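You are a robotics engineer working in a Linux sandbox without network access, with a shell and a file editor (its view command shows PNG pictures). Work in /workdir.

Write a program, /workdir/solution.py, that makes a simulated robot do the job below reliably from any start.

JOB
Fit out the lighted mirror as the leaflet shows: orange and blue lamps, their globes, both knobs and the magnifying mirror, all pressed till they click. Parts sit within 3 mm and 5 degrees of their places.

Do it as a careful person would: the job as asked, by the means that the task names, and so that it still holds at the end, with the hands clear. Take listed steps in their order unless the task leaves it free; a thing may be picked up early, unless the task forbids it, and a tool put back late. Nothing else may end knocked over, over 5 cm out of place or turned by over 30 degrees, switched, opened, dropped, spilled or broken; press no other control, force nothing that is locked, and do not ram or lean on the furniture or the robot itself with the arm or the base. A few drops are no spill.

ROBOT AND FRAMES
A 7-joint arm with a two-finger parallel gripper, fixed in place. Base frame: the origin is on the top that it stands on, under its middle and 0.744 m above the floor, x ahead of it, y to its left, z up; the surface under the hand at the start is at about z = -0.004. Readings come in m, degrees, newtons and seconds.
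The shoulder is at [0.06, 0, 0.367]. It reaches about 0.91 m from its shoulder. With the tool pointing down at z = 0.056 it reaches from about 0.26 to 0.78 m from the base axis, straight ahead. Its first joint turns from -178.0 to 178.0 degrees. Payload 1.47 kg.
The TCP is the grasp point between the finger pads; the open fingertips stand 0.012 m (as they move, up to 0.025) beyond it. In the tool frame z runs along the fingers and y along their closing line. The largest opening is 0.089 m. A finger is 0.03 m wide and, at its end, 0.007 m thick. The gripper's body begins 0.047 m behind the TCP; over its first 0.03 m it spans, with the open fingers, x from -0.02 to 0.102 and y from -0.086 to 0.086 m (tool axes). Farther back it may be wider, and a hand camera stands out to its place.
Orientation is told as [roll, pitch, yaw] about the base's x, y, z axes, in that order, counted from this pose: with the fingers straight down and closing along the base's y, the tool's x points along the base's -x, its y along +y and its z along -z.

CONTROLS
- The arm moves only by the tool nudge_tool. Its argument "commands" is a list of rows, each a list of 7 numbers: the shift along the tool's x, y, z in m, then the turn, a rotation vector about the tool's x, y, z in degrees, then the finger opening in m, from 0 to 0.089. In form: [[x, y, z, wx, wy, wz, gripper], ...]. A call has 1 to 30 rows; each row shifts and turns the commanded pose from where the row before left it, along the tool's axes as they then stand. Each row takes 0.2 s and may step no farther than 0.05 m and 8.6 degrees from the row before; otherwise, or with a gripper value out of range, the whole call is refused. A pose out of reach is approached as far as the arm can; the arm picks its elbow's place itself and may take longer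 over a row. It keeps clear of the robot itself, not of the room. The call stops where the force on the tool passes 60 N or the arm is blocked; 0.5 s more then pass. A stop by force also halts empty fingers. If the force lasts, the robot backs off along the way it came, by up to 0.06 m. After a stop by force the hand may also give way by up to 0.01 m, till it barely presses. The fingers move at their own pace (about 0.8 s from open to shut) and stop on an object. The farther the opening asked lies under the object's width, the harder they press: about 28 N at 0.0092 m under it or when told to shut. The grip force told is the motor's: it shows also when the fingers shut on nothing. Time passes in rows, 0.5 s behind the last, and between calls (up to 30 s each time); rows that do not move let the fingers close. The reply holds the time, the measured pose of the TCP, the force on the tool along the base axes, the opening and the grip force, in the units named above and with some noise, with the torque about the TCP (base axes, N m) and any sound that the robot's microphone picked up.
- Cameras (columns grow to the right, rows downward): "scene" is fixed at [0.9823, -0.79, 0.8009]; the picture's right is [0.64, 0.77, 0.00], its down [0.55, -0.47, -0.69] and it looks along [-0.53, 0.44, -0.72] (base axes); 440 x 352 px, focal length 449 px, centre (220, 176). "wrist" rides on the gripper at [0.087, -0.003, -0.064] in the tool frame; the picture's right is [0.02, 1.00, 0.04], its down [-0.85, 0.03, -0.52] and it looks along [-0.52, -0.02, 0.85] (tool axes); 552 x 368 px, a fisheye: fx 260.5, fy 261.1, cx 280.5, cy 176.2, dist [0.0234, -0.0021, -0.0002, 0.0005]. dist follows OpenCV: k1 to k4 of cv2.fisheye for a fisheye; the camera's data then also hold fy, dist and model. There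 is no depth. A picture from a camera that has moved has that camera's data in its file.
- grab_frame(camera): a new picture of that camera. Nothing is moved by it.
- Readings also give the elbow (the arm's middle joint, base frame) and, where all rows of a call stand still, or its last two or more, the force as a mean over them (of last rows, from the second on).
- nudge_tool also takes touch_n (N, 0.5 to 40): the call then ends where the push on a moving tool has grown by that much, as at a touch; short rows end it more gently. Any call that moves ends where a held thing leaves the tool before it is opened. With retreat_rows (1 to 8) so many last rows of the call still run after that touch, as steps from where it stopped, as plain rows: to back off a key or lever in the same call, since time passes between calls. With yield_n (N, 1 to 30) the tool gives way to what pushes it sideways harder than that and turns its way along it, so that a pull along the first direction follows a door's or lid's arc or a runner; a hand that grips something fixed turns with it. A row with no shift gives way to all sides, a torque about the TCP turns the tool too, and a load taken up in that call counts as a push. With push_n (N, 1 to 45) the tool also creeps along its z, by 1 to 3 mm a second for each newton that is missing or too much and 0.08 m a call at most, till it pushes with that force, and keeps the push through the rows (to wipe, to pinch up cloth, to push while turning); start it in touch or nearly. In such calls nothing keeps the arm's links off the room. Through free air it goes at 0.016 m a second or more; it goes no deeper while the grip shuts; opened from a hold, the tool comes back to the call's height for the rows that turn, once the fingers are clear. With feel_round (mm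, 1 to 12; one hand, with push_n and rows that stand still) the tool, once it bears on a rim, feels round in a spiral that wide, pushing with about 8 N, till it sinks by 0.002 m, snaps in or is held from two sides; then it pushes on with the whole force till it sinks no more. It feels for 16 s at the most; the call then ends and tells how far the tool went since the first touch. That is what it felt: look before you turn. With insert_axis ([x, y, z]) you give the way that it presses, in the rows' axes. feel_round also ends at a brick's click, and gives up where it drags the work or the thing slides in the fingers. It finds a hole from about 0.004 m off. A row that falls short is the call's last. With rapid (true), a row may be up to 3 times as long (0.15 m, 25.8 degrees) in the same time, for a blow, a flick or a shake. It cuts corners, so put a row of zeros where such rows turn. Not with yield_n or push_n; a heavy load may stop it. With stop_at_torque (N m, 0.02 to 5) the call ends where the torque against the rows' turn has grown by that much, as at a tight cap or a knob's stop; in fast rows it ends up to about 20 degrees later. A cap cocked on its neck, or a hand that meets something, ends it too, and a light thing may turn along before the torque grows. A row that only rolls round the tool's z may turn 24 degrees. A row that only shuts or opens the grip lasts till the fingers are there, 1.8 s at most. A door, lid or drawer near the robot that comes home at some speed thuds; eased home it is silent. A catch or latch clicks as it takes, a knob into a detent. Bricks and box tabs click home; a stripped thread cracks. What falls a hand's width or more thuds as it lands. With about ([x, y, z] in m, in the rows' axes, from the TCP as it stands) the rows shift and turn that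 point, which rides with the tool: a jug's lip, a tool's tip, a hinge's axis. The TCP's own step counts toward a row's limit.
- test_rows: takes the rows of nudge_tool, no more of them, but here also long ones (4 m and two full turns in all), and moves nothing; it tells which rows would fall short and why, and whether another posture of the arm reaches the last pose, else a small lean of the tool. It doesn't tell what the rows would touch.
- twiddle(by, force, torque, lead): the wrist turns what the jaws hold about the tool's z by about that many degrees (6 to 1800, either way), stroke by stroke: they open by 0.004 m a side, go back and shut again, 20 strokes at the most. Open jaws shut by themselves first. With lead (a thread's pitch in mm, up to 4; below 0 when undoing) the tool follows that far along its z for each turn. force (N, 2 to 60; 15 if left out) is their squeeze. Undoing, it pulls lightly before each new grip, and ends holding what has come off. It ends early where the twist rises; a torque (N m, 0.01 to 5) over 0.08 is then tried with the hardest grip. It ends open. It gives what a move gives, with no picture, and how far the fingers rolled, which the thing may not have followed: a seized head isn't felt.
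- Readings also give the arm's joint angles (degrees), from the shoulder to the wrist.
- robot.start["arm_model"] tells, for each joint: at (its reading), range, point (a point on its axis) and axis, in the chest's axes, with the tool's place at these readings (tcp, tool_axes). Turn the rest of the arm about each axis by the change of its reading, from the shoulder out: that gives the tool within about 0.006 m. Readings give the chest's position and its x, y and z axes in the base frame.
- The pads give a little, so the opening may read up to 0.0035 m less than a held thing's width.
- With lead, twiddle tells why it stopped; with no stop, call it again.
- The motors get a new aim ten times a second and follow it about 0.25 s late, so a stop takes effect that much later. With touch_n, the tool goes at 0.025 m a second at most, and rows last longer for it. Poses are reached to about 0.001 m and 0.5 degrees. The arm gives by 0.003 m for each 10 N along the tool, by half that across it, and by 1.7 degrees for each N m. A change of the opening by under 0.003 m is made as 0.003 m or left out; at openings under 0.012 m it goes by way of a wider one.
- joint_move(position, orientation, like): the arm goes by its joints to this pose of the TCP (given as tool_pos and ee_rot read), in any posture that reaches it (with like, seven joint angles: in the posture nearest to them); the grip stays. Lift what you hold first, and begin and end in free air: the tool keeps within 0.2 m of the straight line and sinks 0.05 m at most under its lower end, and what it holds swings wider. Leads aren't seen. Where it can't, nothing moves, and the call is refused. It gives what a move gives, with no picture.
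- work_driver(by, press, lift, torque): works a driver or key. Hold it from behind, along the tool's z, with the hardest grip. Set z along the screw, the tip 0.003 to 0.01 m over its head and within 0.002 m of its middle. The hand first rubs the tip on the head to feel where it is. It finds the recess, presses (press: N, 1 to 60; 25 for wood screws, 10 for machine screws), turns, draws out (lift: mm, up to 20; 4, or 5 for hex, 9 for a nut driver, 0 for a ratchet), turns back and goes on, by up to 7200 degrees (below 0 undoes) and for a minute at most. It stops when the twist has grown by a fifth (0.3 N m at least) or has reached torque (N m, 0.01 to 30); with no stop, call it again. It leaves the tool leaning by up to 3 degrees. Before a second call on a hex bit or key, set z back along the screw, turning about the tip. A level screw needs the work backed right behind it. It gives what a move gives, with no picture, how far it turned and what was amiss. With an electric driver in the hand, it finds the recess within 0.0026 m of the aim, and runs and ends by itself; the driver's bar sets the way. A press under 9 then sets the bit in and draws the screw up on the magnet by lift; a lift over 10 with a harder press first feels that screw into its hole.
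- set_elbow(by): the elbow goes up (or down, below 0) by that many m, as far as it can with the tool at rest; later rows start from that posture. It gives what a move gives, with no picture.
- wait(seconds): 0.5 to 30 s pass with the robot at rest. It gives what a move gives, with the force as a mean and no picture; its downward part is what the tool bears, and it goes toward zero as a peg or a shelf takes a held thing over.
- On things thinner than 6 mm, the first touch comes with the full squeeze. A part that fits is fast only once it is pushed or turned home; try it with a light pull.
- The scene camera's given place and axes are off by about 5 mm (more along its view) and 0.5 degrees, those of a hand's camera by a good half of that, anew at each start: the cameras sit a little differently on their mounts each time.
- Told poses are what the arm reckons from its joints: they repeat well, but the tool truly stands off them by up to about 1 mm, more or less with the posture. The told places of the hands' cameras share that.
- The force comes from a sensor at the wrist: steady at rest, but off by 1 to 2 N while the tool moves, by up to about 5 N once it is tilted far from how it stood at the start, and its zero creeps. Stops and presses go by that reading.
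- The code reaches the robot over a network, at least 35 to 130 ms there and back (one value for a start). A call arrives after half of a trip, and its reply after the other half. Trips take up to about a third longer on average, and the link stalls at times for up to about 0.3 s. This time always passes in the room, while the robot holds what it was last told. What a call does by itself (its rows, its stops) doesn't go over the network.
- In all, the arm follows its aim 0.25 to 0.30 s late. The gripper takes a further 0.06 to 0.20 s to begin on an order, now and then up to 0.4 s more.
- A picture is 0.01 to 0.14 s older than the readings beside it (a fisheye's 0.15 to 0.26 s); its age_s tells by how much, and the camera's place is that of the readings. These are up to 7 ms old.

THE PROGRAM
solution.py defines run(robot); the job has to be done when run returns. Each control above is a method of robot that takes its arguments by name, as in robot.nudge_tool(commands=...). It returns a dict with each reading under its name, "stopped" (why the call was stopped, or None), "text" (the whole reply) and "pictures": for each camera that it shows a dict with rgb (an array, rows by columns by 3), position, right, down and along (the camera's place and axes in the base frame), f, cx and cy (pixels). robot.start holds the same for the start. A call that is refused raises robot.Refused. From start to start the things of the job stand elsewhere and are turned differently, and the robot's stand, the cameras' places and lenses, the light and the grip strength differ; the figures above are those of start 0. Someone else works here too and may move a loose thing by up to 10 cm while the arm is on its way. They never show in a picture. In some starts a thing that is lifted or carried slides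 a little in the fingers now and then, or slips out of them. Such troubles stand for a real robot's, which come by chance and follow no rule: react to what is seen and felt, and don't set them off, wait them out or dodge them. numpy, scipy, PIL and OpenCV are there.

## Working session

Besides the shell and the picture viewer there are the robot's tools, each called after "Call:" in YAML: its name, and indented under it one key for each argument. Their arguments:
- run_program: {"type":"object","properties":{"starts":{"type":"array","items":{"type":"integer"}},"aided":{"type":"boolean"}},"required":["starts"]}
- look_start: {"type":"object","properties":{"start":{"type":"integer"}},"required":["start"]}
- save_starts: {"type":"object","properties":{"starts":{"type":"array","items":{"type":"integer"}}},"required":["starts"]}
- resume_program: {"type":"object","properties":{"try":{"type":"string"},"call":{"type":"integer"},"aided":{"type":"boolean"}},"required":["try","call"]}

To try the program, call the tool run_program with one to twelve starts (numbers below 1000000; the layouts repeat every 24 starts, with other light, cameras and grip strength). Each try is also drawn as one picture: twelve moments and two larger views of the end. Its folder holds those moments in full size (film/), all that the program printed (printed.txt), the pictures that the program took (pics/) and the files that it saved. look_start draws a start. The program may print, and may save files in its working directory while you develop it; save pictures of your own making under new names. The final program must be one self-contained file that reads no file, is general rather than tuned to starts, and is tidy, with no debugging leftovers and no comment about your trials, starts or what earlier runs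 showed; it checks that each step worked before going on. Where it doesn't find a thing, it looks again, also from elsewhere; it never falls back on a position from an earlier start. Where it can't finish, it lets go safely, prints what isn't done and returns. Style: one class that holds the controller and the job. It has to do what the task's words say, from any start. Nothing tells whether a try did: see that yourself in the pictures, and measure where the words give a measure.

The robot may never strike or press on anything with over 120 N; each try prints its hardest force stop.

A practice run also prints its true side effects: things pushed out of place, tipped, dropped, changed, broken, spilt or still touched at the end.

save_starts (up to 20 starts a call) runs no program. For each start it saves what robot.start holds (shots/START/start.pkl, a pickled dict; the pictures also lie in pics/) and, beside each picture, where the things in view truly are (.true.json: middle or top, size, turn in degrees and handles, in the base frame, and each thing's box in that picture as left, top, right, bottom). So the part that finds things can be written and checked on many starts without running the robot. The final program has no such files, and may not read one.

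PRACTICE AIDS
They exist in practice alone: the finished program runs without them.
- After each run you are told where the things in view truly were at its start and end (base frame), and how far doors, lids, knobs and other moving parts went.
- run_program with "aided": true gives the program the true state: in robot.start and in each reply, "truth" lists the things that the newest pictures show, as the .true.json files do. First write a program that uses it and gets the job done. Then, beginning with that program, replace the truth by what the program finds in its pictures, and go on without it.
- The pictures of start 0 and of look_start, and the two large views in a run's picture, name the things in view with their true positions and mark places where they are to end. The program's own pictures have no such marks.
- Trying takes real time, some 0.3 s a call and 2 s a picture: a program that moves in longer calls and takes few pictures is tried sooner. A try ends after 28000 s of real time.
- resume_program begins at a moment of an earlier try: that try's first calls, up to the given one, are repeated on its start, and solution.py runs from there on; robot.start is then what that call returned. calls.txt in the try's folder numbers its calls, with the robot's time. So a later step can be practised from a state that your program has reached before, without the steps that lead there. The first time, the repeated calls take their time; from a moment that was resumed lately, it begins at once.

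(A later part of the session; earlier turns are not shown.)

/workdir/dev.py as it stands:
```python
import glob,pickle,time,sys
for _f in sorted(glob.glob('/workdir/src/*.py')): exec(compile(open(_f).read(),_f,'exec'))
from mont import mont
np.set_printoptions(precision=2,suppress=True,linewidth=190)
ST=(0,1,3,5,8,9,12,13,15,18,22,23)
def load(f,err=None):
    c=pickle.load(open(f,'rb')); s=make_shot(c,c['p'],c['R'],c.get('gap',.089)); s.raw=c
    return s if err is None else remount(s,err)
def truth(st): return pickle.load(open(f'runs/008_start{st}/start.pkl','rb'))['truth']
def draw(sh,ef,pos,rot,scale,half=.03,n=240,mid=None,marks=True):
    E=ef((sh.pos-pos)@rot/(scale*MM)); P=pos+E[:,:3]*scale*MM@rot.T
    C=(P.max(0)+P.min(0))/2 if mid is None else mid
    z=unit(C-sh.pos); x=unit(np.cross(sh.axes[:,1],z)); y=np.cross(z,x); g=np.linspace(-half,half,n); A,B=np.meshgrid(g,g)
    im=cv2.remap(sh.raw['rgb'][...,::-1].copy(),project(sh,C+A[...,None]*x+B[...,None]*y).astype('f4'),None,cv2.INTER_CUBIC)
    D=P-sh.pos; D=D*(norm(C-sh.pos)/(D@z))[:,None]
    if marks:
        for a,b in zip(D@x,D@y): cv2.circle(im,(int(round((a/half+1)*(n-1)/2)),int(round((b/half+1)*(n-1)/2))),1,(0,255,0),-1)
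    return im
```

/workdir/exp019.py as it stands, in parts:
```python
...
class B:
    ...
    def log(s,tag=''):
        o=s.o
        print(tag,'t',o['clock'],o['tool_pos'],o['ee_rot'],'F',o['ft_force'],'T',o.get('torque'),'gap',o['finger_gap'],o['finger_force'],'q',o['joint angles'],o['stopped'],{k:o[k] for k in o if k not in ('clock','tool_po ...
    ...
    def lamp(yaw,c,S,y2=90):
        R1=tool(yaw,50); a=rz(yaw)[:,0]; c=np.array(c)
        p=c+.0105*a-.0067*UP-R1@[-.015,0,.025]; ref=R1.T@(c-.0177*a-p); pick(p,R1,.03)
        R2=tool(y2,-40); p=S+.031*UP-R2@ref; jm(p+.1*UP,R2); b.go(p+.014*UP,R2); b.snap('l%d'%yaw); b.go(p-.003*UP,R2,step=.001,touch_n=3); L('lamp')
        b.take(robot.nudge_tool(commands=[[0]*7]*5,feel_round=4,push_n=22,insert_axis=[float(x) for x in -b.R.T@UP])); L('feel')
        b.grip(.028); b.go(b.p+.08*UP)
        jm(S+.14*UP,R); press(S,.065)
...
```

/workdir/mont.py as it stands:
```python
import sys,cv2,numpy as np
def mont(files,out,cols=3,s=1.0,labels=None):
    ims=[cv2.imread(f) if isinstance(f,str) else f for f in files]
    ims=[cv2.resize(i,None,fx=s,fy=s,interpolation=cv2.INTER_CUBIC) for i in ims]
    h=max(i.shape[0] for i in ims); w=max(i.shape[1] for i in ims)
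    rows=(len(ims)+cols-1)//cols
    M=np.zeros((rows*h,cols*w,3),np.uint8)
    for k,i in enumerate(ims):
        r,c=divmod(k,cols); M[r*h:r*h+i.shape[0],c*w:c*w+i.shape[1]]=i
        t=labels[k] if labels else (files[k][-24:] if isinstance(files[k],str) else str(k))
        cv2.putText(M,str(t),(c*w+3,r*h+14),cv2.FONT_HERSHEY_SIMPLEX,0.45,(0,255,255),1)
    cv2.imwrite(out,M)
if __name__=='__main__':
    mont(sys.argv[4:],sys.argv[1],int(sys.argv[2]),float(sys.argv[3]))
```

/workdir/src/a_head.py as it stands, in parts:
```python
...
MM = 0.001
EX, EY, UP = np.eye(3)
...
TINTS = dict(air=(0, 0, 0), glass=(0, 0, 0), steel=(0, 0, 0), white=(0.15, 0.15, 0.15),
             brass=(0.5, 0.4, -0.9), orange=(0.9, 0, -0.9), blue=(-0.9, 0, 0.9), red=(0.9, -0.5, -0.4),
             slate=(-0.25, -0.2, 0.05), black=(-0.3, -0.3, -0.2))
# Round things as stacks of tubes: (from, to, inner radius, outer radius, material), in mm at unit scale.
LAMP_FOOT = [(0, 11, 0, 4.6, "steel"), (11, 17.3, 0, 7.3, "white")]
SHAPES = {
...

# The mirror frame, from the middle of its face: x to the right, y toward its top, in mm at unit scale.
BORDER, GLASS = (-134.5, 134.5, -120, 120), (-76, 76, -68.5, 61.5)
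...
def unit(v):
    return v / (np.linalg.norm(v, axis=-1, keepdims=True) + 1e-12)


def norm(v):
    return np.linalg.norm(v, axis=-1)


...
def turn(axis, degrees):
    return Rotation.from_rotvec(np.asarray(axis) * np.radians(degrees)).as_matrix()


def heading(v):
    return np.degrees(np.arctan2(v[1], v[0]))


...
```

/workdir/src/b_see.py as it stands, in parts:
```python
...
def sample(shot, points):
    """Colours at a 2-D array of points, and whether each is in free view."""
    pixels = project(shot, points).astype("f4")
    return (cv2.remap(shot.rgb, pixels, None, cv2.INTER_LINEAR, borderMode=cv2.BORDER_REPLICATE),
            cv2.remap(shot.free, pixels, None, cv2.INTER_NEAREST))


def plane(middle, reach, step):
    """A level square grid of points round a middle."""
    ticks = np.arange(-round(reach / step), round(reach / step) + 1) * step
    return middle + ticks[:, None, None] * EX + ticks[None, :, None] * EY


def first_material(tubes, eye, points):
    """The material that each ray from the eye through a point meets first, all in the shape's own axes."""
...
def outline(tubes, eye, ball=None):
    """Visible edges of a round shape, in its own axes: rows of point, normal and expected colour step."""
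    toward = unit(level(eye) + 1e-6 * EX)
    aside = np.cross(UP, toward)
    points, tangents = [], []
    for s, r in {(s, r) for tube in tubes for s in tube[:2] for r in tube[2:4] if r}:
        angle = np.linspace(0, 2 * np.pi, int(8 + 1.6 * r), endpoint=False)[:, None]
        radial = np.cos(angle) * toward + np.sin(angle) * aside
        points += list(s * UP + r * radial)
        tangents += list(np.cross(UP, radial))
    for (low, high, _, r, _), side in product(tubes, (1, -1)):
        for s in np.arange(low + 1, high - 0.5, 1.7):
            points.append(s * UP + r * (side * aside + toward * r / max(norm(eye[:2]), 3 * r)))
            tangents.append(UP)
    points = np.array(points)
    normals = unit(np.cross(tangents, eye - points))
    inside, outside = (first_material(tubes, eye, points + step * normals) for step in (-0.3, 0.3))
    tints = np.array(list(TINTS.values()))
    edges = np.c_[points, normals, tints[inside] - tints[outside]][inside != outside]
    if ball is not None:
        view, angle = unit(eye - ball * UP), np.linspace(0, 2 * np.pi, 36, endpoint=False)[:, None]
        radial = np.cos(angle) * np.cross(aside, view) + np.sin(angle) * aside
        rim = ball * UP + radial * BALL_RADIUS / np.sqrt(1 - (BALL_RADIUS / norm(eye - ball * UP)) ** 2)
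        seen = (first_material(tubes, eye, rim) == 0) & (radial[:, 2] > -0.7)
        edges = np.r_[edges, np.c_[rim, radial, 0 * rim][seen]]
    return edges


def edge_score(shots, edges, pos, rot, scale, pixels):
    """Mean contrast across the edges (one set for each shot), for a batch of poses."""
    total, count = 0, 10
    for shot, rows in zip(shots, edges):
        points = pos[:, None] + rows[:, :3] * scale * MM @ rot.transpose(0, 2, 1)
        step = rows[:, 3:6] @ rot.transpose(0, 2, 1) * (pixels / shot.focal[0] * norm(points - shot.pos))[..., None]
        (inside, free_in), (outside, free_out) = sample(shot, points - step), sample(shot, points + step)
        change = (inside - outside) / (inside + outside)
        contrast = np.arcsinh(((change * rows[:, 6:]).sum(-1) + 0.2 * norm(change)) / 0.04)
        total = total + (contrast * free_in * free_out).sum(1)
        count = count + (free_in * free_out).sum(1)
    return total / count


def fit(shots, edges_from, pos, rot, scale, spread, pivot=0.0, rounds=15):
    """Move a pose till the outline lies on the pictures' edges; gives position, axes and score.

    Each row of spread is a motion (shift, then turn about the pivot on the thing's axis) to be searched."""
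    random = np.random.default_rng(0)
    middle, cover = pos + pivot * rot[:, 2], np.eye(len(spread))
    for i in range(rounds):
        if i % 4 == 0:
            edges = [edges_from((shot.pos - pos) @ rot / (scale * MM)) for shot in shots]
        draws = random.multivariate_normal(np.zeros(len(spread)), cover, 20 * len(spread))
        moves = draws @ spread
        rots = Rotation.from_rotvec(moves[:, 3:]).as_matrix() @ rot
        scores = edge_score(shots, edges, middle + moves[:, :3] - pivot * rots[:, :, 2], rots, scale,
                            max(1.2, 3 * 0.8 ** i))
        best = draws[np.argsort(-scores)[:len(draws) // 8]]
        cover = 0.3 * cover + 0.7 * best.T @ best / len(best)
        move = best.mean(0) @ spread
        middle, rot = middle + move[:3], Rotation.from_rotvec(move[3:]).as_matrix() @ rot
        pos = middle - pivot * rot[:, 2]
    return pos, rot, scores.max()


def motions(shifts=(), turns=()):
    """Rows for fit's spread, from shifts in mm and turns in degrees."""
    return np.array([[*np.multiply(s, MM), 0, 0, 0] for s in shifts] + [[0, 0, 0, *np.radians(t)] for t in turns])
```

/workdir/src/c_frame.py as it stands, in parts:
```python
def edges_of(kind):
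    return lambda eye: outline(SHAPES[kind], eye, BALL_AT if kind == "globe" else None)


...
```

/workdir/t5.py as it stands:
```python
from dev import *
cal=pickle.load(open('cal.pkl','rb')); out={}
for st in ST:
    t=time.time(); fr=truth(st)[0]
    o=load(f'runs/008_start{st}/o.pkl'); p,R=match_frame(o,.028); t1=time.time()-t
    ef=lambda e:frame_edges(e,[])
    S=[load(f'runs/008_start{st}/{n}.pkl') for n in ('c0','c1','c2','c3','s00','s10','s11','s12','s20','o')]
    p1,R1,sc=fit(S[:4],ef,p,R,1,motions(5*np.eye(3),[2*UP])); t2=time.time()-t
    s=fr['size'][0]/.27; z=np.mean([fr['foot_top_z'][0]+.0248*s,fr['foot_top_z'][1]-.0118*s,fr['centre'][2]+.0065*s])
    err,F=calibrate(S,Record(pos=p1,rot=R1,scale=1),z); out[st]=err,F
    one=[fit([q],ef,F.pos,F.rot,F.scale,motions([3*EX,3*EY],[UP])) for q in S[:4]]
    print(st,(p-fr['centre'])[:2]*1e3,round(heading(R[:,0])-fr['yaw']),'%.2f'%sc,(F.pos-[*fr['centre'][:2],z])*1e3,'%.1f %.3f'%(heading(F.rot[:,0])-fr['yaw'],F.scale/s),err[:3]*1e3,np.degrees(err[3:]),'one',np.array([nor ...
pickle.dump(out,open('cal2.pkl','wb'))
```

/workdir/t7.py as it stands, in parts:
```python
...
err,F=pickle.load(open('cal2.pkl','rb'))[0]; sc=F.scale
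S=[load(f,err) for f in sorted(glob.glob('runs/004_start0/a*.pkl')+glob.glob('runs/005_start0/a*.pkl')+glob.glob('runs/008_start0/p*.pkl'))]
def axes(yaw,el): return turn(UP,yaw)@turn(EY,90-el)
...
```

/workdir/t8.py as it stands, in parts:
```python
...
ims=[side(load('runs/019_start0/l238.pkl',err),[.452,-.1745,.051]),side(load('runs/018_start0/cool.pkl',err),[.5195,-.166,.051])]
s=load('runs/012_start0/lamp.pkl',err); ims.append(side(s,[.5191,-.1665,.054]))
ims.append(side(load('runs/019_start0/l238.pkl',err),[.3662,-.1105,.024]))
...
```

View /workdir/v/a.png

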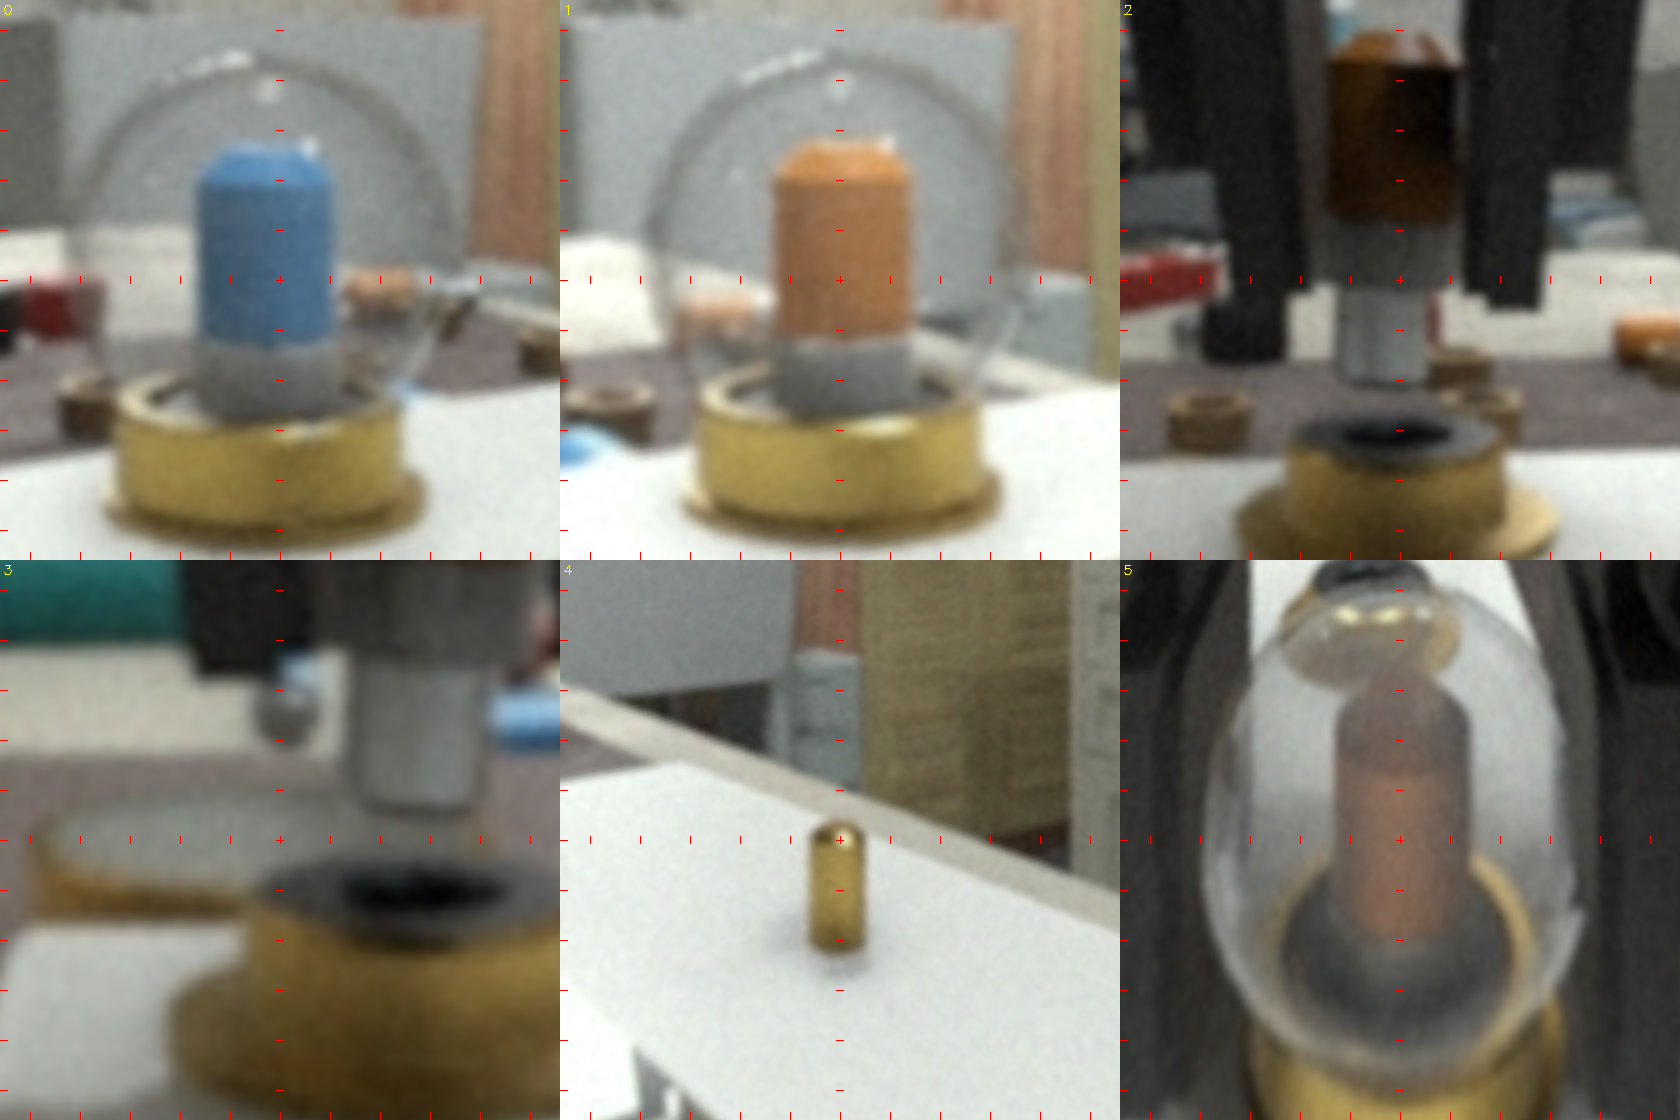

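```bash
cd /workdir && python3 - <<'EOF'
s=open('src/a_head.py').read()
i=s.index('LAMP_FOOT ='); j=s.index('# The mirror frame')
s=s[:i]+'''LAMP_FOOT = [(0, 9.7, 0, 4.6, "steel"), (9.7, 16.2, 0, 7.2, "white")]
SHAPES = {
    "orange lamp": LAMP_FOOT + [(16.2, 31.8, 0, 6.8, "orange"), (31.8, 34.8, 0, 4.8, "orange")],
    "blue lamp": LAMP_FOOT + [(16.2, 31.8, 0, 6.8, "blue"), (31.8, 34.8, 0, 4.8, "blue")],
    "globe": [(0, 9.8, 11.7, 13.8, "brass")],
    "red knob": [(0, 16, 0, 11.8, "red")],
    "black knob": [(0, 16, 0, 11.8, "black")],
    "magnifier": [(0, 13, 0, 6, "brass"), (13, 21.5, 20.6, 22.7, "brass"), (13, 21.5, 0, 20.6, "glass")],
    "holder": [(0, 9, 5.2, 7.5, "brass")],
    "socket": [(0, 1.5, 0, 15.8, "brass"), (1.5, 9.4, 0, 10.9, "brass"), (9.4, 9.7, 5.35, 10.3, "slate"),
               (9.4, 9.6, 0, 5.35, "black")],
    "pin": [(0, 11, 0, 2.6, "brass")],
}
BALL_AT, BALL_RADIUS = 24, 17.4

'''+s[j:]
open('src/a_head.py','w').write(s)
s=open('src/b_see.py').read()
s=s.replace("np.c_[rim, radial, 0 * rim][seen]","np.c_[rim, radial, np.full_like(rim, 0.3)][seen]")
open('src/b_see.py','w').write(s)
EOF
python3 t5.py | cut -c1-150
cat > t9.py <<'EOF'
from dev import *
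import dev
cal=pickle.load(open('cal2.pkl','rb'))
def tune(name,items,make,x,rounds=2):
    x=np.array(x,float)
    for r in range(rounds):
        ef=make(x); P=[fit(V,ef,p,np.eye(3),sc,motions([1.5*EX,1.5*EY]),rounds=12)[0] for V,p,sc in items]
        def S(x):
            ef=make(x); return np.mean([edge_score(V,[ef((v.pos-p)/(sc*MM)) for v in V],p[None],np.eye(3)[None],sc,1.2)[0] for (V,_,sc),p in zip(items,P)])
        for i in range(len(x)):
            d=np.array([-1.2,-.6,-.3,0,.3,.6,1.2]); s=[S(x+np.eye(len(x))[i]*k) for k in d]; x[i]+=d[np.argmax(s)]
        print(name,x,'%.2f'%max(s))
    ef=make(x); D=np.array([fit(V,ef,p,np.eye(3),sc,motions(1.5*np.eye(3)))[0]-p for V,p,sc in items])*1e3; print(' mean',D.mean(0),'sd',D.std(0))
items=[]
for st in ST[:8]:
    err,F=cal[st]; S=[load(f,err) for f in glob.glob(f'runs/008_start{st}/[pc]*.pkl')]; mat=F.pos[2]-.0248*F.scale
    for t in truth(st):
        if 'globe' in t['name'] and t['tilt']<3:
            p=np.array([*t['centre'][:2],mat if t['foot_top_z'][0]>mat-.004 else mat-.008])
            V=[s for s in S if sample(s,plane(p,.02,.01))[1].all() and norm(s.pos-p)<.37]
            if len(V)>1: items.append((V,p,F.scale))
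print(len(items))
def mk(x):
    dev.BALL_RADIUS=x[4]; return lambda e:outline([(0,x[0],x[1],x[2],'brass')],e,x[3])
tune('globe',items,mk,[9.8,11.7,13.8,24,17.4])
err,F=cal[0]; mat=F.pos[2]-.0248*F.scale
S=[load(f,err) for f in sorted(glob.glob('runs/004_start0/a*.pkl')+glob.glob('runs/005_start0/a*.pkl')+glob.glob('runs/008_start0/[pc]*.pkl')+['runs/012_start0/lamp.pkl','runs/012_start0/globe.pkl','runs/019_start0/l51.pkl'])]
def it(p,n=5):
    p=np.array(p); return (sorted([s for s in S if sample(s,plane(p,.01,.01))[1].all()],key=lambda s:norm(s.pos-p))[:n],p,F.scale)
tune('knob',[it([.5125,.1003,mat-.008])],lambda x:lambda e:outline([(0,x[0],0,x[1],'red')],e),[16,11.8])
tune('mag',[it([.3664,-.1106,mat])],lambda x:lambda e:outline([(0,x[0],0,6,'brass'),(x[0],x[1],x[2],x[3],'brass'),(x[0],x[1],0,x[2],'glass')],e),[13,21.5,20.6,22.7],3)
EOF
python3 t9.py
```

```text
0 [-4.7  0.5] -1 1.63 [-0.14 -1.19  0.02] -0.1 1.001 [ 3.71 -0.18 -1.23] [ 0.14 -0.06 -0.05] one [0.08 0.13 0.01 0.17] 2.06 t 0.4 2.2 5.5
1 [ 1.5 -4.6] 1 1.04 [-0.06 -0.09  0.  ] -0.1 1.000 [-6.63 -3.67  3.84] [0.02 0.16 0.01] one [0.21 0.27 0.2  0.08] 2.07 t 0.4 1.9 4.8
3 [-1.5  2.1] 1 2.09 [0.2  0.17 0.02] -0.0 1.001 [-2.14  1.15 -1.86] [ 0.33 -0.03 -0.33] one [0.17 0.01 0.04 0.03] 2.07 t 0.4 2.0 5.0
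5 [-3.6 -4.4] 0 1.41 [-0.23 -0.2   0.02] -0.0 1.000 [-0.33 -1.42 -0.34] [ 0.26 -0.5   0.35] one [0.26 0.19 0.07 0.38] 2.28 t 0.5 2.0 5.0
8 [ 5.1 -2.2] 0 1.40 [ 1.15 -1.14 -0.03] -0.6 1.003 [-1.54 -1.84 -2.83] [-0.15  0.07  0.01] one [0.26 0.31 0.35 0.11] 2.16 t 0.4 2.0 4.9
9 [-4.2 -5.8] 0 2.23 [-1.02  0.08  0.08] 0.5 0.997 [-2.17  2.89  4.3 ] [ 0.31 -0.55 -0.02] one [0.42 0.48 0.28 0.33] 2.28 t 0.5 2.0 4.9
12 [-2.5  2.2] -1 2.10 [ 0.48  0.11 -0.04] -0.4 0.999 [-2.48  1.72  0.14] [ 0.26 -0.03 -0.28] one [0.22 0.26 0.03 0.38] 2.36 t 0.5 2.1 5.1
13 [ 4.  -0.1] 1 1.66 [-0.08  0.58 -0.04] 0.5 0.999 [-2.08  1.48 -3.48] [ 0.07 -0.12 -0.18] one [0.29 0.16 0.16 0.15] 2.20 t 0.4 1.9 4.8
15 [-0.6 -0. ] 0 1.72 [-0.   -0.16  0.01] 0.0 1.000 [ 3.42 -1.94 -8.59] [ 0.12  0.3  -0.19] one [0.39 0.18 0.14 0.15] 2.14 t 0.4 2.0 4.9
18 [ 3.6 -1. ] 1 1.63 [ 0.13 -0.31 -0.  ] 0.4 1.001 [-3.11  0.33 -3.27] [ 0.09  0.09 -0.08] one [0.08 0.11 0.03 0.13] 2.21 t 0.4 1.9 4.6
22 [3.8 4. ] 1 2.15 [0.37 0.39 0.02] 0.0 1.001 [-0.57  0.71 -2.02] [ 0.06  0.12 -0.12] one [0.06 0.14 0.13 0.12] 2.27 t 0.4 1.8 4.6
23 [4.8 1.4] -1 1.46 [-0.06  0.24 -0.02] -0.4 1.002 [-2.42  1.65 -8.63] [-0.07 -0.24  0.29] one [0.06 0.17 0.07 0.16] 2.27 t 0.4 1.8 4.6
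26
globe [11.  11.7 14.1 22.8 16.8] 1.38
globe [10.7 11.4 14.1 22.2 16.5] 1.40
 mean [0.17 0.23 0.11] sd [0.61 0.74 0.93]
knob [14.8 11.2] 2.09
knob [15.1 10.9] 2.11
 mean [-0.3  -0.35  0.4 ] sd [0. 0. 0.]
mag [12.7 20.9 20.3 23. ] 1.45
mag [12.1 20.6 20.6 23. ] 1.47
mag [12.1 20.6 20.6 23. ] 1.48
 mean [-0.25  0.07 -0.15] sd [0. 0. 0.]
```

```bash
cd /workdir && ls src && python3 - <<'EOF'
s=open('src/a_head.py').read()
s=s.replace('(0, 9.8, 11.7, 13.8, "brass")','(0, 10.4, 11.5, 14, "brass")').replace('BALL_AT, BALL_RADIUS = 24, 17.4','BALL_AT, BALL_RADIUS = 23, 16.8')
s=s.replace('(0, 16, 0, 11.8,','(0, 15.6, 0, 11.3,').replace('[(0, 13, 0, 6, "brass"), (13, 21.5, 20.6, 22.7, "brass"), (13, 21.5, 0, 20.6, "glass")]','[(0, 12.2, 0, 6, "brass"), (12.2, 20.7, 20.6, 23, "brass"), (12.2, 20.7, 0, 20.6, "glass")]')
open('src/a_head.py','w').write(s)
EOF
grep -n "globe\"\|knob\"\|magnifier\"\|BALL" src/a_head.py
cat > t10.py <<'EOF'
from dev import *
cal=pickle.load(open('cal2.pkl','rb')); ims=[]
for st in (0,12,15,22):
    err,F=cal[st]; mat=F.pos[2]-.0248*F.scale
    S=[load(f'runs/008_start{st}/s{i}{j}.pkl',err) for j in range(3) for i in range(3)]
    C=np.array([F.pos[0],F.pos[1],mat+.003]); g=C+plane(0,.6,.00125)[200:620]@(F.rot@turn(UP,-90)).T
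    V=[sample(s,g) for s in S]; W=np.array([v[1]/norm(g-s.pos)**12+1e-9 for v,s in zip(V,S)])
    im=(sum(v[0]*w[...,None] for v,w in zip(V,W))/W.sum(0)[...,None]).clip(0,255).astype('u1')[...,::-1].copy()
    ims.append(im)
mont(ims,'v/a.png',2,1)
EOF
python3 t10.py
```

```text
a_head.py
b_see.py
c_frame.py
27:    "globe": [(0, 10.4, 11.5, 14, "brass")],
28:    "red knob": [(0, 15.6, 0, 11.3, "red")],
29:    "black knob": [(0, 15.6, 0, 11.3, "black")],
30:    "magnifier": [(0, 12.2, 0, 6, "brass"), (12.2, 20.7, 20.6, 23, "brass"), (12.2, 20.7, 0, 20.6, "glass")],
36:BALL_AT, BALL_RADIUS = 23, 16.8
47:         + [("globe", seat, 2) for seat in sorted(WARM + COOL, reverse=True)]
48:         + [("red knob", TONE, 0), ("black knob", DIMMER, 0), ("magnifier", SWIVEL, 0)])
```

View /workdir/v/a.png

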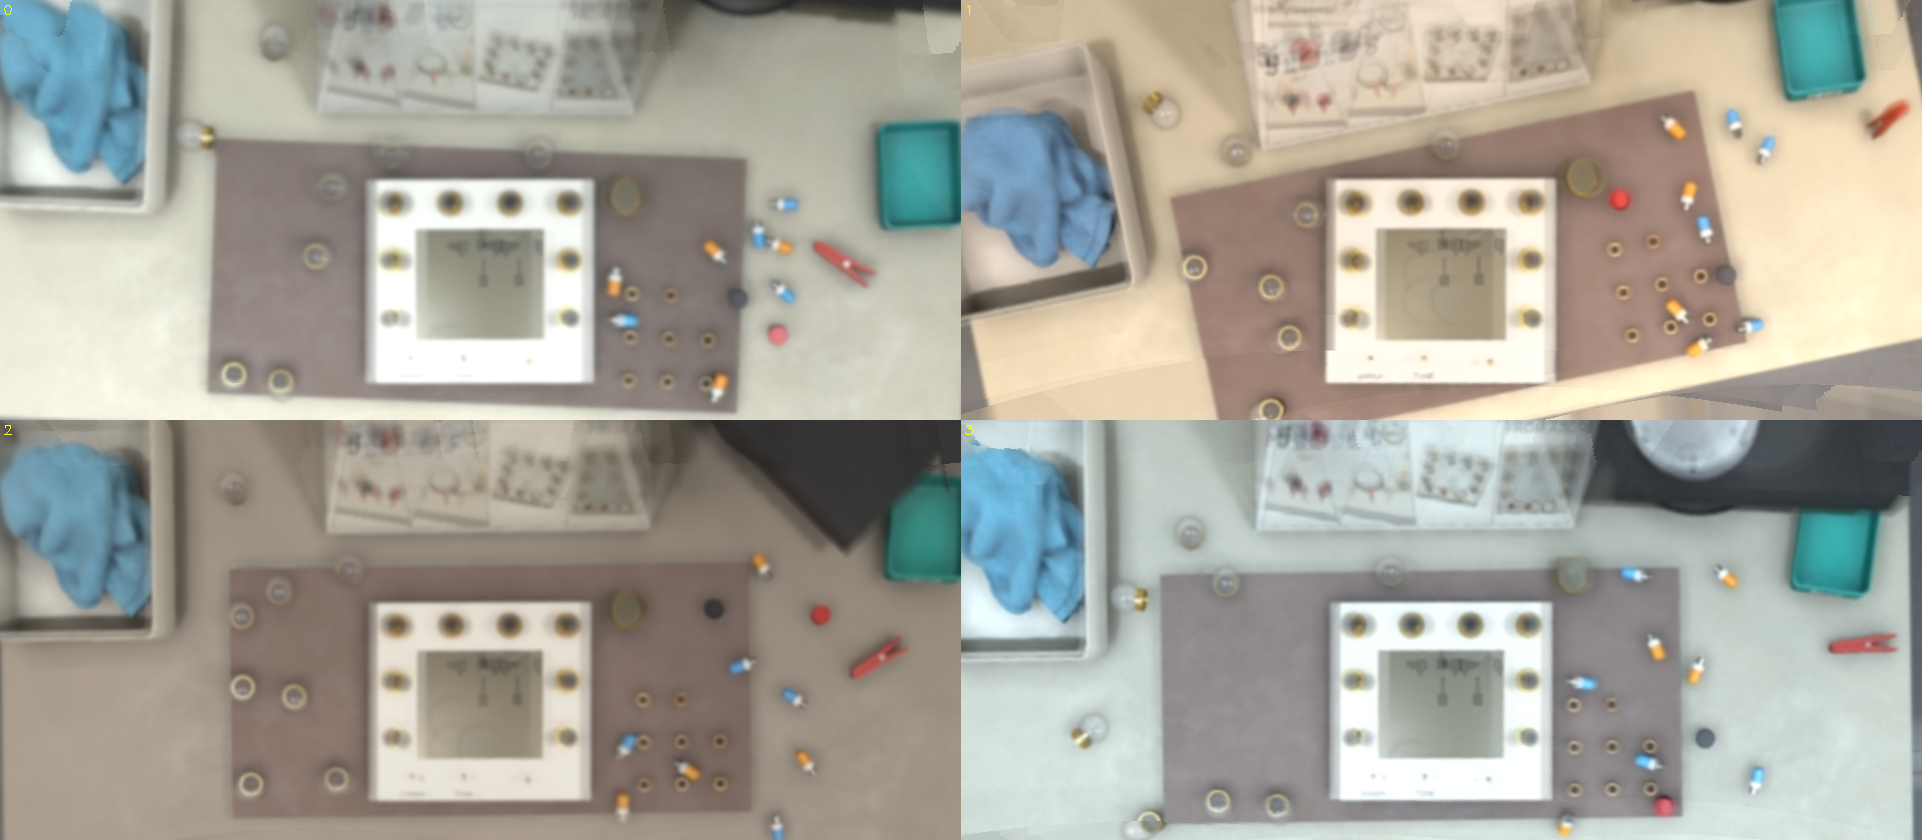

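```bash
cd /workdir && python3 - <<'EOF'
s=open('src/a_head.py').read()
s=s.replace('''BALL_AT, BALL_RADIUS = 23, 16.8
''','''BALL_AT, BALL_RADIUS = 23, 16.8

# Length and greatest radius of the things that lie about.
SIZES = {"orange lamp": (34.8, 7.2), "blue lamp": (34.8, 7.2), "globe": (42, 18.3), "red knob": (16, 11.6),
         "black knob": (16, 11.6), "magnifier": (21, 23), "holder": (9, 7.5)}
''')
open('src/a_head.py','w').write(s)
EOF
cat > src/d_parts.py <<'EOF'


def axes_along(axis):
    """Axes whose z is the given direction."""
    return turn(UP, heading(axis)) @ turn(EY, np.degrees(np.arccos(np.clip(axis[2], -1, 1))))


def mosaic(shots, grid):
    """Colours on a grid of points, each taken mostly from the shots that look straightest down on it."""
    total, weights = 0, 0
    for shot in shots:
        rgb, free = sample(shot, grid)
        weight = (free * unit(shot.pos - grid)[..., 2] ** 10 + 1e-9)[..., None]
        total, weights = total + rgb * weight, weights + weight
    return (total / weights).astype("f4")


def lookalikes(kind, rgb, step):
    """How much each place of a mosaic looks like the kind from above, and the axis that it would have there."""
    length, radius = SIZES[kind]
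    stamp = plane(0, max(length / 2, radius) + 5, step)
    disc = (norm(stamp) <= stamp.max()).astype("f4")
    image = np.log(rgb) - 0.8 * np.log(rgb).mean(2, keepdims=True)
    variance = (cv2.filter2D(image ** 2, -1, disc) - cv2.filter2D(image, -1, disc) ** 2 / disc.sum()).sum(2)
    axes = [UP] + [turn(UP, yaw) @ EX for yaw in range(0, 360, 30) if kind not in ("holder", "magnifier")]
    scores = []
    for axis in axes:
        rot = axes_along(axis)
        seen = first_material(SHAPES[kind], 1000 * rot[2] + length / 2 * UP,
                              stamp.reshape(-1, 3) @ rot + length / 2 * UP)
        tint = cv2.GaussianBlur(np.array(list(TINTS.values()))[seen].reshape(stamp.shape), (0, 0), 1.2 / step)
        tint = (tint - tint.sum((0, 1)) / disc.sum()) * disc[..., None]
        scores.append(sum(cv2.filter2D(image[..., c], -1, tint[..., c]) for c in range(3)) / norm(tint.ravel()))
    return np.max(scores, 0) / np.sqrt(variance + 4e-4 * disc.sum()), np.array(axes)[np.argmax(scores, 0)]


def fit_part(shots, kind, middle, axis, scale, shift, tilt):
    """The part that best fits the shots near a first guess, searched by these mm and degrees."""
    rot, half = axes_along(axis), SIZES[kind][0] / 2 * scale * MM
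    spread = motions(np.eye(3) * shift, tilt * rot.T[:2] if tilt else ())
    pos, rot, score = fit(shots, edges_of(kind), middle - half * axis, rot, scale, spread, half)
    return Record(kind=kind, middle=pos + half * rot[:, 2], axis=rot[:, 2], score=score)


def best_shots(shots, point, count):
    """The nearest shots that show a point freely."""
    free = [shot for shot in shots if sample(shot, plane(point, 0.015, 0.015))[1].all()]
    return sorted(free, key=lambda shot: norm(shot.pos - point))[:count]
EOF
cat > t11.py <<'EOF'
from dev import *
cal=pickle.load(open('cal2.pkl','rb')); res={}
for st in [int(a) for a in sys.argv[2:]]:
    t=time.time(); err,F=cal[st]; sc=F.scale; mat=F.pos[2]-.0248*sc
    S=[load(f'runs/008_start{st}/s{i}{j}.pkl',err) for j in range(3) for i in range(3)]
    S2=S+[load(f'runs/008_start{st}/c{i}.pkl',err) for i in range(4)]
    g=np.array([F.pos[0],F.pos[1],mat+.004])+plane(0,.66,.0015)[:,280:720]@F.rot.T
    M=mosaic(S,g); out=[]
    for kind in SIZES:
        s,A=lookalikes(kind,M,1.5/sc)
        pk=np.argwhere((s==ndimage.maximum_filter(s,11))&(s>.25)); pk=pk[np.argsort(-s[tuple(pk.T)])][:dict(globe=24,holder=12).get(kind,7 if 'lamp' in kind else 4)]
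        for i,j in pk:
            V=best_shots(S2,g[i,j],4)
            if not V: continue
            a=A[i,j]; h=(SIZES[kind][0]/2 if a[2] else SIZES[kind][1])*MM
            P=fit_part(V,kind,g[i,j]+(h-.008)*UP,a,sc,3,0 if a[2] else 10); P.ncc=s[i,j]; P.h=(P.middle[2]-h-mat)*1e3; P.ij=i,j; out.append(P)
    res[st]=out,M.astype('u1'); print(st,round(time.time()-t))
pickle.dump(res,open(sys.argv[1],'wb'))
EOF
export OMP_NUM_THREADS=1; python3 t11.py d1.pkl 0 1 3 5 8 9 & python3 t11.py d2.pkl 12 13 15 18 22 23; wait
cat > t12.py <<'EOF'
from dev import *
res={**pickle.load(open('d1.pkl','rb')),**pickle.load(open('d2.pkl','rb'))}
for kind in SIZES:
    print(kind)
    for st,(out,M) in res.items():
        T=[t for t in truth(st) if t['name']==dict(globe='lamp globe').get(kind,kind.replace('orange','warm').replace('blue','cool'))]
        P=[p for p in out if p.kind==kind][:dict(globe=12,holder=10).get(kind,6 if 'lamp' in kind else 3)]
        print(' ',st,' '.join(('*' if any(norm(p.middle[:2]-t['centre'][:2])<.008 for t in T) else '')+'%d/%d'%(p.ncc*100,p.score*10) for p in P))
EOF
python3 t12.py
```

```text
12 10
13 9
15 9
18 9
22 8
23 9
0 10
1 9
3 9
5 9
8 8
9 8
orange lamp
  0 92/12 88/11 87/18 *83/19 82/15 *81/18
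  1 *89/20 *88/17 *88/19 *88/19 *87/16 87/11
  3 *94/17 91/11 88/17 *86/19 86/16 85/16
  5 *91/19 90/11 *90/20 89/12 88/11 87/17
  8 *89/18 *88/19 *88/18 87/11 87/10 86/14
  9 90/10 *88/20 88/14 *86/17 85/11 *84/20
  12 *86/21 86/12 *84/19 83/15 *81/21 *81/20
  13 *90/13 89/14 *88/16 88/15 *87/16 *87/16
  15 94/10 *91/18 90/11 *88/16 *83/18 83/10
  18 93/11 *92/19 91/11 91/10 91/10 88/13
  22 *94/18 *92/18 92/12 *90/20 88/11 87/11
  23 92/11 *91/17 89/18 89/10 *88/20 *87/20
blue lamp
  0 94/10 *92/14 92/11 92/11 *91/18 *88/16
  1 *93/14 91/9 *87/17 86/13 86/12 *86/16
  3 94/10 92/10 *92/15 92/9 *87/16 86/11
  5 *93/16 93/11 *88/20 87/15 *87/17 *86/20
  8 *93/17 *92/14 *91/15 91/11 90/9 90/9
  9 *95/18 93/10 *89/19 *89/20 88/15 87/15
  12 *93/16 92/16 *91/17 91/12 *89/19 88/12
  13 91/12 *90/18 90/11 *89/20 *89/17 88/14
  15 94/12 *92/16 91/15 *89/19 88/11 *88/17
  18 *91/17 88/11 *88/18 87/10 86/17 *84/17
  22 *90/17 89/13 *86/19 84/12 *84/18 83/16
  23 *93/17 90/9 *88/19 *87/20 *87/15 *84/20
globe
  0 77/3 74/5 *74/9 74/11 73/10 71/3 71/12 71/11 70/10 70/4 70/7 69/13
  1 76/9 75/9 75/9 74/10 74/8 73/8 72/10 71/11 71/10 71/11 70/12 70/4
  3 78/10 76/10 75/10 74/12 73/11 72/7 71/10 71/7 70/6 69/10 69/9 67/10
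  5 76/9 75/12 75/12 74/9 73/11 73/11 73/13 73/9 72/3 70/11 70/5 70/4
  8 75/8 75/9 74/11 72/13 70/6 70/9 70/9 69/3 69/3 69/5 69/9 68/5
  9 76/5 76/10 73/11 73/10 73/9 73/10 72/8 72/9 72/6 70/12 67/7 65/10
  12 *80/13 78/13 77/5 76/11 75/10 73/11 70/12 69/8 69/10 68/9 67/10 67/7
  13 89/10 *87/16 78/4 *76/16 75/10 73/13 73/5 72/9 71/9 71/2 70/4 70/4
  15 78/2 77/4 77/5 76/2 75/4 74/6 74/3 74/9 72/2 72/6 71/5 71/4
  18 79/5 *79/10 79/11 76/5 72/4 71/9 70/10 70/10 70/4 70/10 70/4 70/3
  22 *83/10 83/14 *76/13 75/11 75/9 75/9 74/9 74/10 74/12 73/10 72/10 72/10
  23 80/11 76/3 *76/13 73/3 72/7 71/10 71/4 71/11 70/8 70/10 70/4 69/4
red knob
  0 93/21 77/16 76/17
  1 79/20 67/8 63/19
  3 87/20 76/18 73/11
  5 90/26 76/19 75/19
  8 79/22 74/16 71/16
  9 94/24 74/20 70/20
  12 92/26 73/13 67/19
  13 87/23 73/19 70/18
  15 95/25 76/18 75/17
  18 92/25 74/14 70/18
  22 82/25 75/17 72/20
  23 93/24 77/19 77/19
black knob
  0 75/18 69/18 67/17
  1 82/22 73/18 72/17
  3 73/8 72/18 69/17
  5 69/7 69/7 67/19
  8 74/21 70/9 70/18
  9 73/19 72/20 72/20
  12 70/6 68/8 68/18
  13 75/22 72/21 68/20
  15 82/24 73/18 71/17
  18 73/19 73/14 72/22
  22 85/27 74/21 73/18
  23 73/20 70/6 69/0
magnifier
  0 31/13
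  1 41/11 25/5
  3 52/12 25/5
  5 64/13 26/4 25/5
  8 51/14
  9 39/15 25/5
  12 33/15
  13 54/12
  15 27/4 27/16 25/3
  18 57/14
  22 34/19 25/5
  23 44/13
holder
  0 54/19 52/16 49/13 45/11 42/12 38/12 38/12 37/11 35/12 34/12
  1 61/15 59/16 58/19 57/16 50/12 50/13 50/12 46/13 44/12 41/11
  3 51/19 48/17 46/16 45/11 43/11 40/14 40/13 39/12 39/13 37/13
  5 64/17 61/17 61/13 58/15 56/18 54/14 53/15 52/16 50/15 46/15
  8 60/21 60/15 59/17 58/15 51/14 50/13 50/13 49/13 47/13 43/13
  9 56/18 55/15 54/18 54/18 41/15 41/14 39/14 39/13 38/13 38/16
  12 64/19 61/17 60/15 58/17 53/13 46/14 42/15 41/9 40/13 40/15
  13 56/19 54/17 53/19 47/17 42/15 40/13 40/13 40/14 40/14 38/12
  15 56/15 56/17 54/17 49/14 45/12 41/12 39/13 37/14 37/12 34/12
  18 56/12 56/15 54/12 48/18 47/14 41/15 41/15 41/14 39/15 37/13
  22 57/15 56/12 55/16 47/15 42/17 41/14 40/15 39/15 36/15 36/14
  23 49/15 48/15 48/20 44/14 43/14 36/13 36/14 35/14 34/9 33/13
```

```bash
cd /workdir && python3 - <<'EOF'
s=open('src/d_parts.py').read()
i=s.index('def lookalikes'); j=s.index('def fit_part')
s=s[:i]+'''def standing_out(rgb):
    """How small things differ from their surroundings in a mosaic, mostly in hue."""
    around = cv2.medianBlur((rgb * 0.95).astype("u1"), 35) / 0.95 + 0.5
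    image = np.log(rgb / around)
    return image - 0.75 * image.mean(2, keepdims=True)


def lookalikes(kind, axes, image, step):
    """How much each place of the image looks like the kind from above, and which of the axes suits it best."""
    length, radius = SIZES[kind]
    stamp = plane(0, max(length / 2, radius) + 4, step)
    disc = (norm(stamp) <= stamp.max()).astype("f4")
    variance = (cv2.filter2D(image ** 2, -1, disc) - cv2.filter2D(image, -1, disc) ** 2 / disc.sum()).sum(2)
    scores = []
    for rot in map(axes_along, axes):
        seen = first_material(SHAPES[kind], 1000 * rot[2] + length / 2 * UP,
                              stamp.reshape(-1, 3) @ rot + length / 2 * UP)
        tint = cv2.GaussianBlur(np.array(list(TINTS.values()))[seen].reshape(stamp.shape), (0, 0), 1.2 / step)
        tint = (tint - tint.sum((0, 1)) / disc.sum()) * disc[..., None]
        scores.append(sum(cv2.filter2D(image[..., c], -1, tint[..., c]) for c in range(3)) / norm(tint.ravel()))
    return np.max(scores, 0) / np.sqrt(variance + 4e-4 * disc.sum()), np.array(axes)[np.argmax(scores, 0)]


'''+s[j:]
open('src/d_parts.py','w').write(s)
s=open('src/b_see.py').read()
s=s.replace('def edge_score(shots, edges, pos, rot, scale, pixels):','def edge_score(shots, edges, pos, rot, scale, pixels, squash=np.arcsinh):').replace('contrast = np.arcsinh(','contrast = squash(')
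s=s.replace('    return pos, rot, scores.max()','    return pos, rot, edge_score(shots, edges, pos[None], rot[None], scale, 1.5, lambda c: np.tanh(c).clip(0) ** 2)[0]')
open('src/b_see.py','w').write(s)
EOF
cat > t11.py <<'EOF'
from dev import *
cal=pickle.load(open('cal2.pkl','rb')); res={}; cloud=pickle.load(open('cloud.pkl','rb'))
for st in [int(a) for a in sys.argv[2:]]:
    t=time.time(); err,F=cal[st]; sc=F.scale; mat=F.pos[2]-.0248*sc
    S=[load(f'runs/008_start{st}/s{i}{j}.pkl',err) for j in range(3) for i in range(3)]
    S2=S+[load(f'runs/008_start{st}/c{i}.pkl',err) for i in range(4)]
    g=np.array([F.pos[0],F.pos[1],mat+.004])+plane(0,.66,.0015)[:,280:720]@F.rot.T
    M=mosaic(S,g); D=standing_out(M); out=[]
    tall=cKDTree(cloud[st][cloud[st][:,2]>mat+.055][:,:2])
    for kind,axes in product(SIZES,([UP],[turn(UP,y)@EX for y in range(0,360,30)])):
        if len(axes)>1 and not ('lamp' in kind or kind=='globe'): continue
        if len(axes)==1 and 'lamp' in kind: continue
        s,A=lookalikes(kind,axes,D,1.5/sc)
        s[(abs((g-F.pos)@F.rot)[...,:2]<[.135,.12]).all(-1)]=0
        pk=np.argwhere((s==ndimage.maximum_filter(s,11))&(s>.2)); pk=pk[np.argsort(-s[tuple(pk.T)])][:dict(globe=16,holder=12).get(kind,7 if 'lamp' in kind else 4)]
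        for i,j in pk:
            V=best_shots(S2,g[i,j],4)
            if not V: continue
            a=A[i,j]; h=(SIZES[kind][0]/2 if a[2] else SIZES[kind][1])*MM
            P=fit_part(V,kind,g[i,j]+(h-.008)*UP,a,sc,3,0 if a[2] else 10); P.ncc=s[i,j]; P.h=(P.middle[2]-h-mat)*1e3; P.ij=i,j; P.up=a[2]; out.append(P)
    res[st]=out,M.astype('u1')
pickle.dump(res,open(sys.argv[1],'wb'))
EOF
export OMP_NUM_THREADS=1; python3 t11.py d1.pkl 0 1 3 5 8 9 & python3 t11.py d2.pkl 12 13 15 18 22 23; wait
cat > t12.py <<'EOF'
from dev import *
res={**pickle.load(open('d1.pkl','rb')),**pickle.load(open('d2.pkl','rb'))}
for kind,up in product(SIZES,(0,1)):
    if not any(p.kind==kind and p.up==up for p in res[0][0]): continue
    print(kind,up)
    for st,(out,M) in res.items():
        if st in (1,3,5,8) : continue
        T=[t for t in truth(st) if t['name']==dict(globe='lamp globe').get(kind,kind.replace('orange','warm').replace('blue','cool')) and (t['tilt']<30)==up]
        P=[p for p in out if p.kind==kind and p.up==up][:dict(globe=10,holder=9).get(kind,6 if 'lamp' in kind else 3)]
        print(' ',st,' '.join(('*' if any(norm(p.middle[:2]-t['centre'][:2])<.008 for t in T) else '')+'%d/%d'%(p.ncc*100,p.score*100) for p in P))
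EOF
python3 t12.py
```

```text
orange lamp 0
  0 91/55 89/53 87/54 85/82 80/70 79/69
  9 92/55 90/63 *87/86 84/84 84/51 *81/86
  12 85/83 84/50 *82/84 81/68 *80/88 79/68
  13 *88/64 87/62 *86/75 86/69 *86/75 *86/76
  15 93/48 *90/80 89/52 *88/75 84/56 *84/85
  18 *92/85 92/47 91/47 90/48 90/57 90/52
  22 *93/80 *93/81 91/48 90/49 *88/86 86/56
  23 92/51 *89/83 89/67 87/47 *86/84 83/73
blue lamp 0
  0 94/48 *92/73 92/49 92/52 90/66 86/58
  9 *94/85 93/48 *87/85 *87/84 86/70 85/71
  12 *93/77 92/69 91/53 *91/84 88/56 *86/74
  13 *90/75 89/51 *89/85 88/49 *88/83 *88/91
  15 93/53 *91/75 *89/86 *88/78 88/75 87/50
  18 *89/81 87/51 86/45 *85/78 *83/86 82/81
  22 *89/80 88/54 *84/85 *83/89 82/56 82/76
  23 *91/83 88/47 *87/88 *87/74 *85/86 81/56
globe 0
  0 73/59 73/63 73/62 73/21 71/36 70/38 70/46 *69/56 69/48 69/49
  9 79/33 79/45 73/58 73/54 72/54 72/57 72/65 71/44 71/58 70/37
  12 *79/78 79/71 76/57 75/56 75/44 73/34 71/53 71/26 70/61 70/50
  13 89/52 *89/78 80/67 *76/86 75/48 73/66 73/31 72/53 72/46 72/43
  15 77/36 74/39 74/44 74/24 73/28 72/44 72/11 72/11 71/27 71/22
  18 74/60 71/38 *71/56 71/39 70/24 70/60 69/56 69/17 68/29 68/33
  22 82/67 *81/57 77/43 75/59 75/38 74/51 73/61 73/47 73/58 *72/74
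  23 79/61 76/60 73/21 *72/78 71/47 71/23 71/58 70/42 70/38 69/22
globe 1
  0 *47/86 *46/76 *39/76 *33/74 *31/74 31/67 29/43 23/40 *23/58 22/25
  9 *43/76 *43/87 42/77 *40/85 *37/68 *35/90 *33/91 *32/80 28/50 23/39
  12 *43/88 *41/87 *41/72 *38/83 *34/89 *31/80 31/66 30/36 29/43 26/34
  13 *38/86 *36/66 *34/81 31/76 28/63 27/63 26/41 24/38 22/46 21/25
  15 *38/68 *38/68 *38/84 32/58 *29/68 25/36 *23/85 *22/78 21/14 20/40
  18 *47/86 *46/83 *38/82 *36/70 36/79 30/49 28/36 *27/56 24/35 24/55
  22 *43/76 *43/91 *42/82 41/75 *39/72 *36/58 30/51 26/40 24/29 24/38
  23 *48/87 *41/84 *37/72 *32/69 32/78 *30/76 26/38 25/37 *21/89 21/29
red knob 1
  0 92/95 65/88 61/82
  9 94/93 66/54 64/49
  12 92/95 65/41 55/73
  13 81/94 65/89 61/51
  15 94/95 64/89 62/28
  18 91/94 63/86 60/81
  22 73/95 68/57 65/48
  23 93/94 66/88 63/23
black knob 1
  0 65/57 64/49 63/65
  9 66/48 65/77 61/72
  12 71/42 68/45 68/60
  13 75/94 66/49 63/77
  15 83/95 71/56 67/54
  18 72/73 63/69 61/51
  22 88/95 70/61 65/49
  23 67/62 64/56 60/38
magnifier 1
  0 32/78 29/26 29/31
  9 41/78 28/36 28/34
  12 33/33 32/80 28/42
  13 61/73 29/18 27/28
  15 39/83 27/29 24/43
  18 56/86 27/37 25/42
  22 39/93 24/31 22/27
  23 50/82 26/35 25/44
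holder 1
  0 51/83 50/74 47/68 44/67 39/83 36/82 34/83 34/79 33/74
  9 43/81 42/69 41/79 39/81 27/85 27/85 25/88 24/89 23/84
  12 55/84 53/75 51/72 49/70 38/83 36/68 33/60 32/86 28/29
  13 41/82 41/77 38/78 32/81 27/81 26/83 25/84 25/85 23/86
  15 55/70 54/82 53/77 48/72 42/81 36/77 35/82 34/81 32/85
  18 55/73 55/69 54/67 47/84 41/88 37/88 37/89 35/88 35/88
  22 58/66 56/70 55/72 42/89 38/89 36/78 35/87 34/89 33/89
  23 48/72 46/71 45/87 43/70 39/87 32/85 31/87 30/87 29/84
```

```bash
cd /workdir && cat > t13.py <<'EOF'
from dev import *
res={**pickle.load(open('d1.pkl','rb')),**pickle.load(open('d2.pkl','rb'))}; ims=[]
for st in (0,18):
    out,M=res[st]; im=M.transpose(1,0,2)[...,::-1].copy()
    for p in out:
        c={'orange lamp':(0,128,255),'blue lamp':(255,0,0),'black knob':(0,0,0)}.get(p.kind,(0,255,0) if p.kind=='globe' and not p.up else None)
        if c: cv2.circle(im,tuple(int(x) for x in p.ij),9+len(p.kind)//3,c,1)
    ims+=[im,(128+400*standing_out(M.astype('f4'))).clip(0,255).astype('u1').transpose(1,0,2)[...,::-1].copy()]
mont(ims,'v/a.png',2,1)
EOF
python3 t13.py
```

```text
/workdir/src/d_parts.py:21: RuntimeWarning: divide by zero encountered in log
  image = np.log(rgb / around)
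/workdir/src/d_parts.py:22: RuntimeWarning: invalid value encountered in subtract
  return image - 0.75 * image.mean(2, keepdims=True)
/workdir/t13.py:8: RuntimeWarning: invalid value encountered in cast
  ims+=[im,(128+400*standing_out(M.astype('f4'))).clip(0,255).astype('u1').transpose(1,0,2)[...,::-1].copy()]
```

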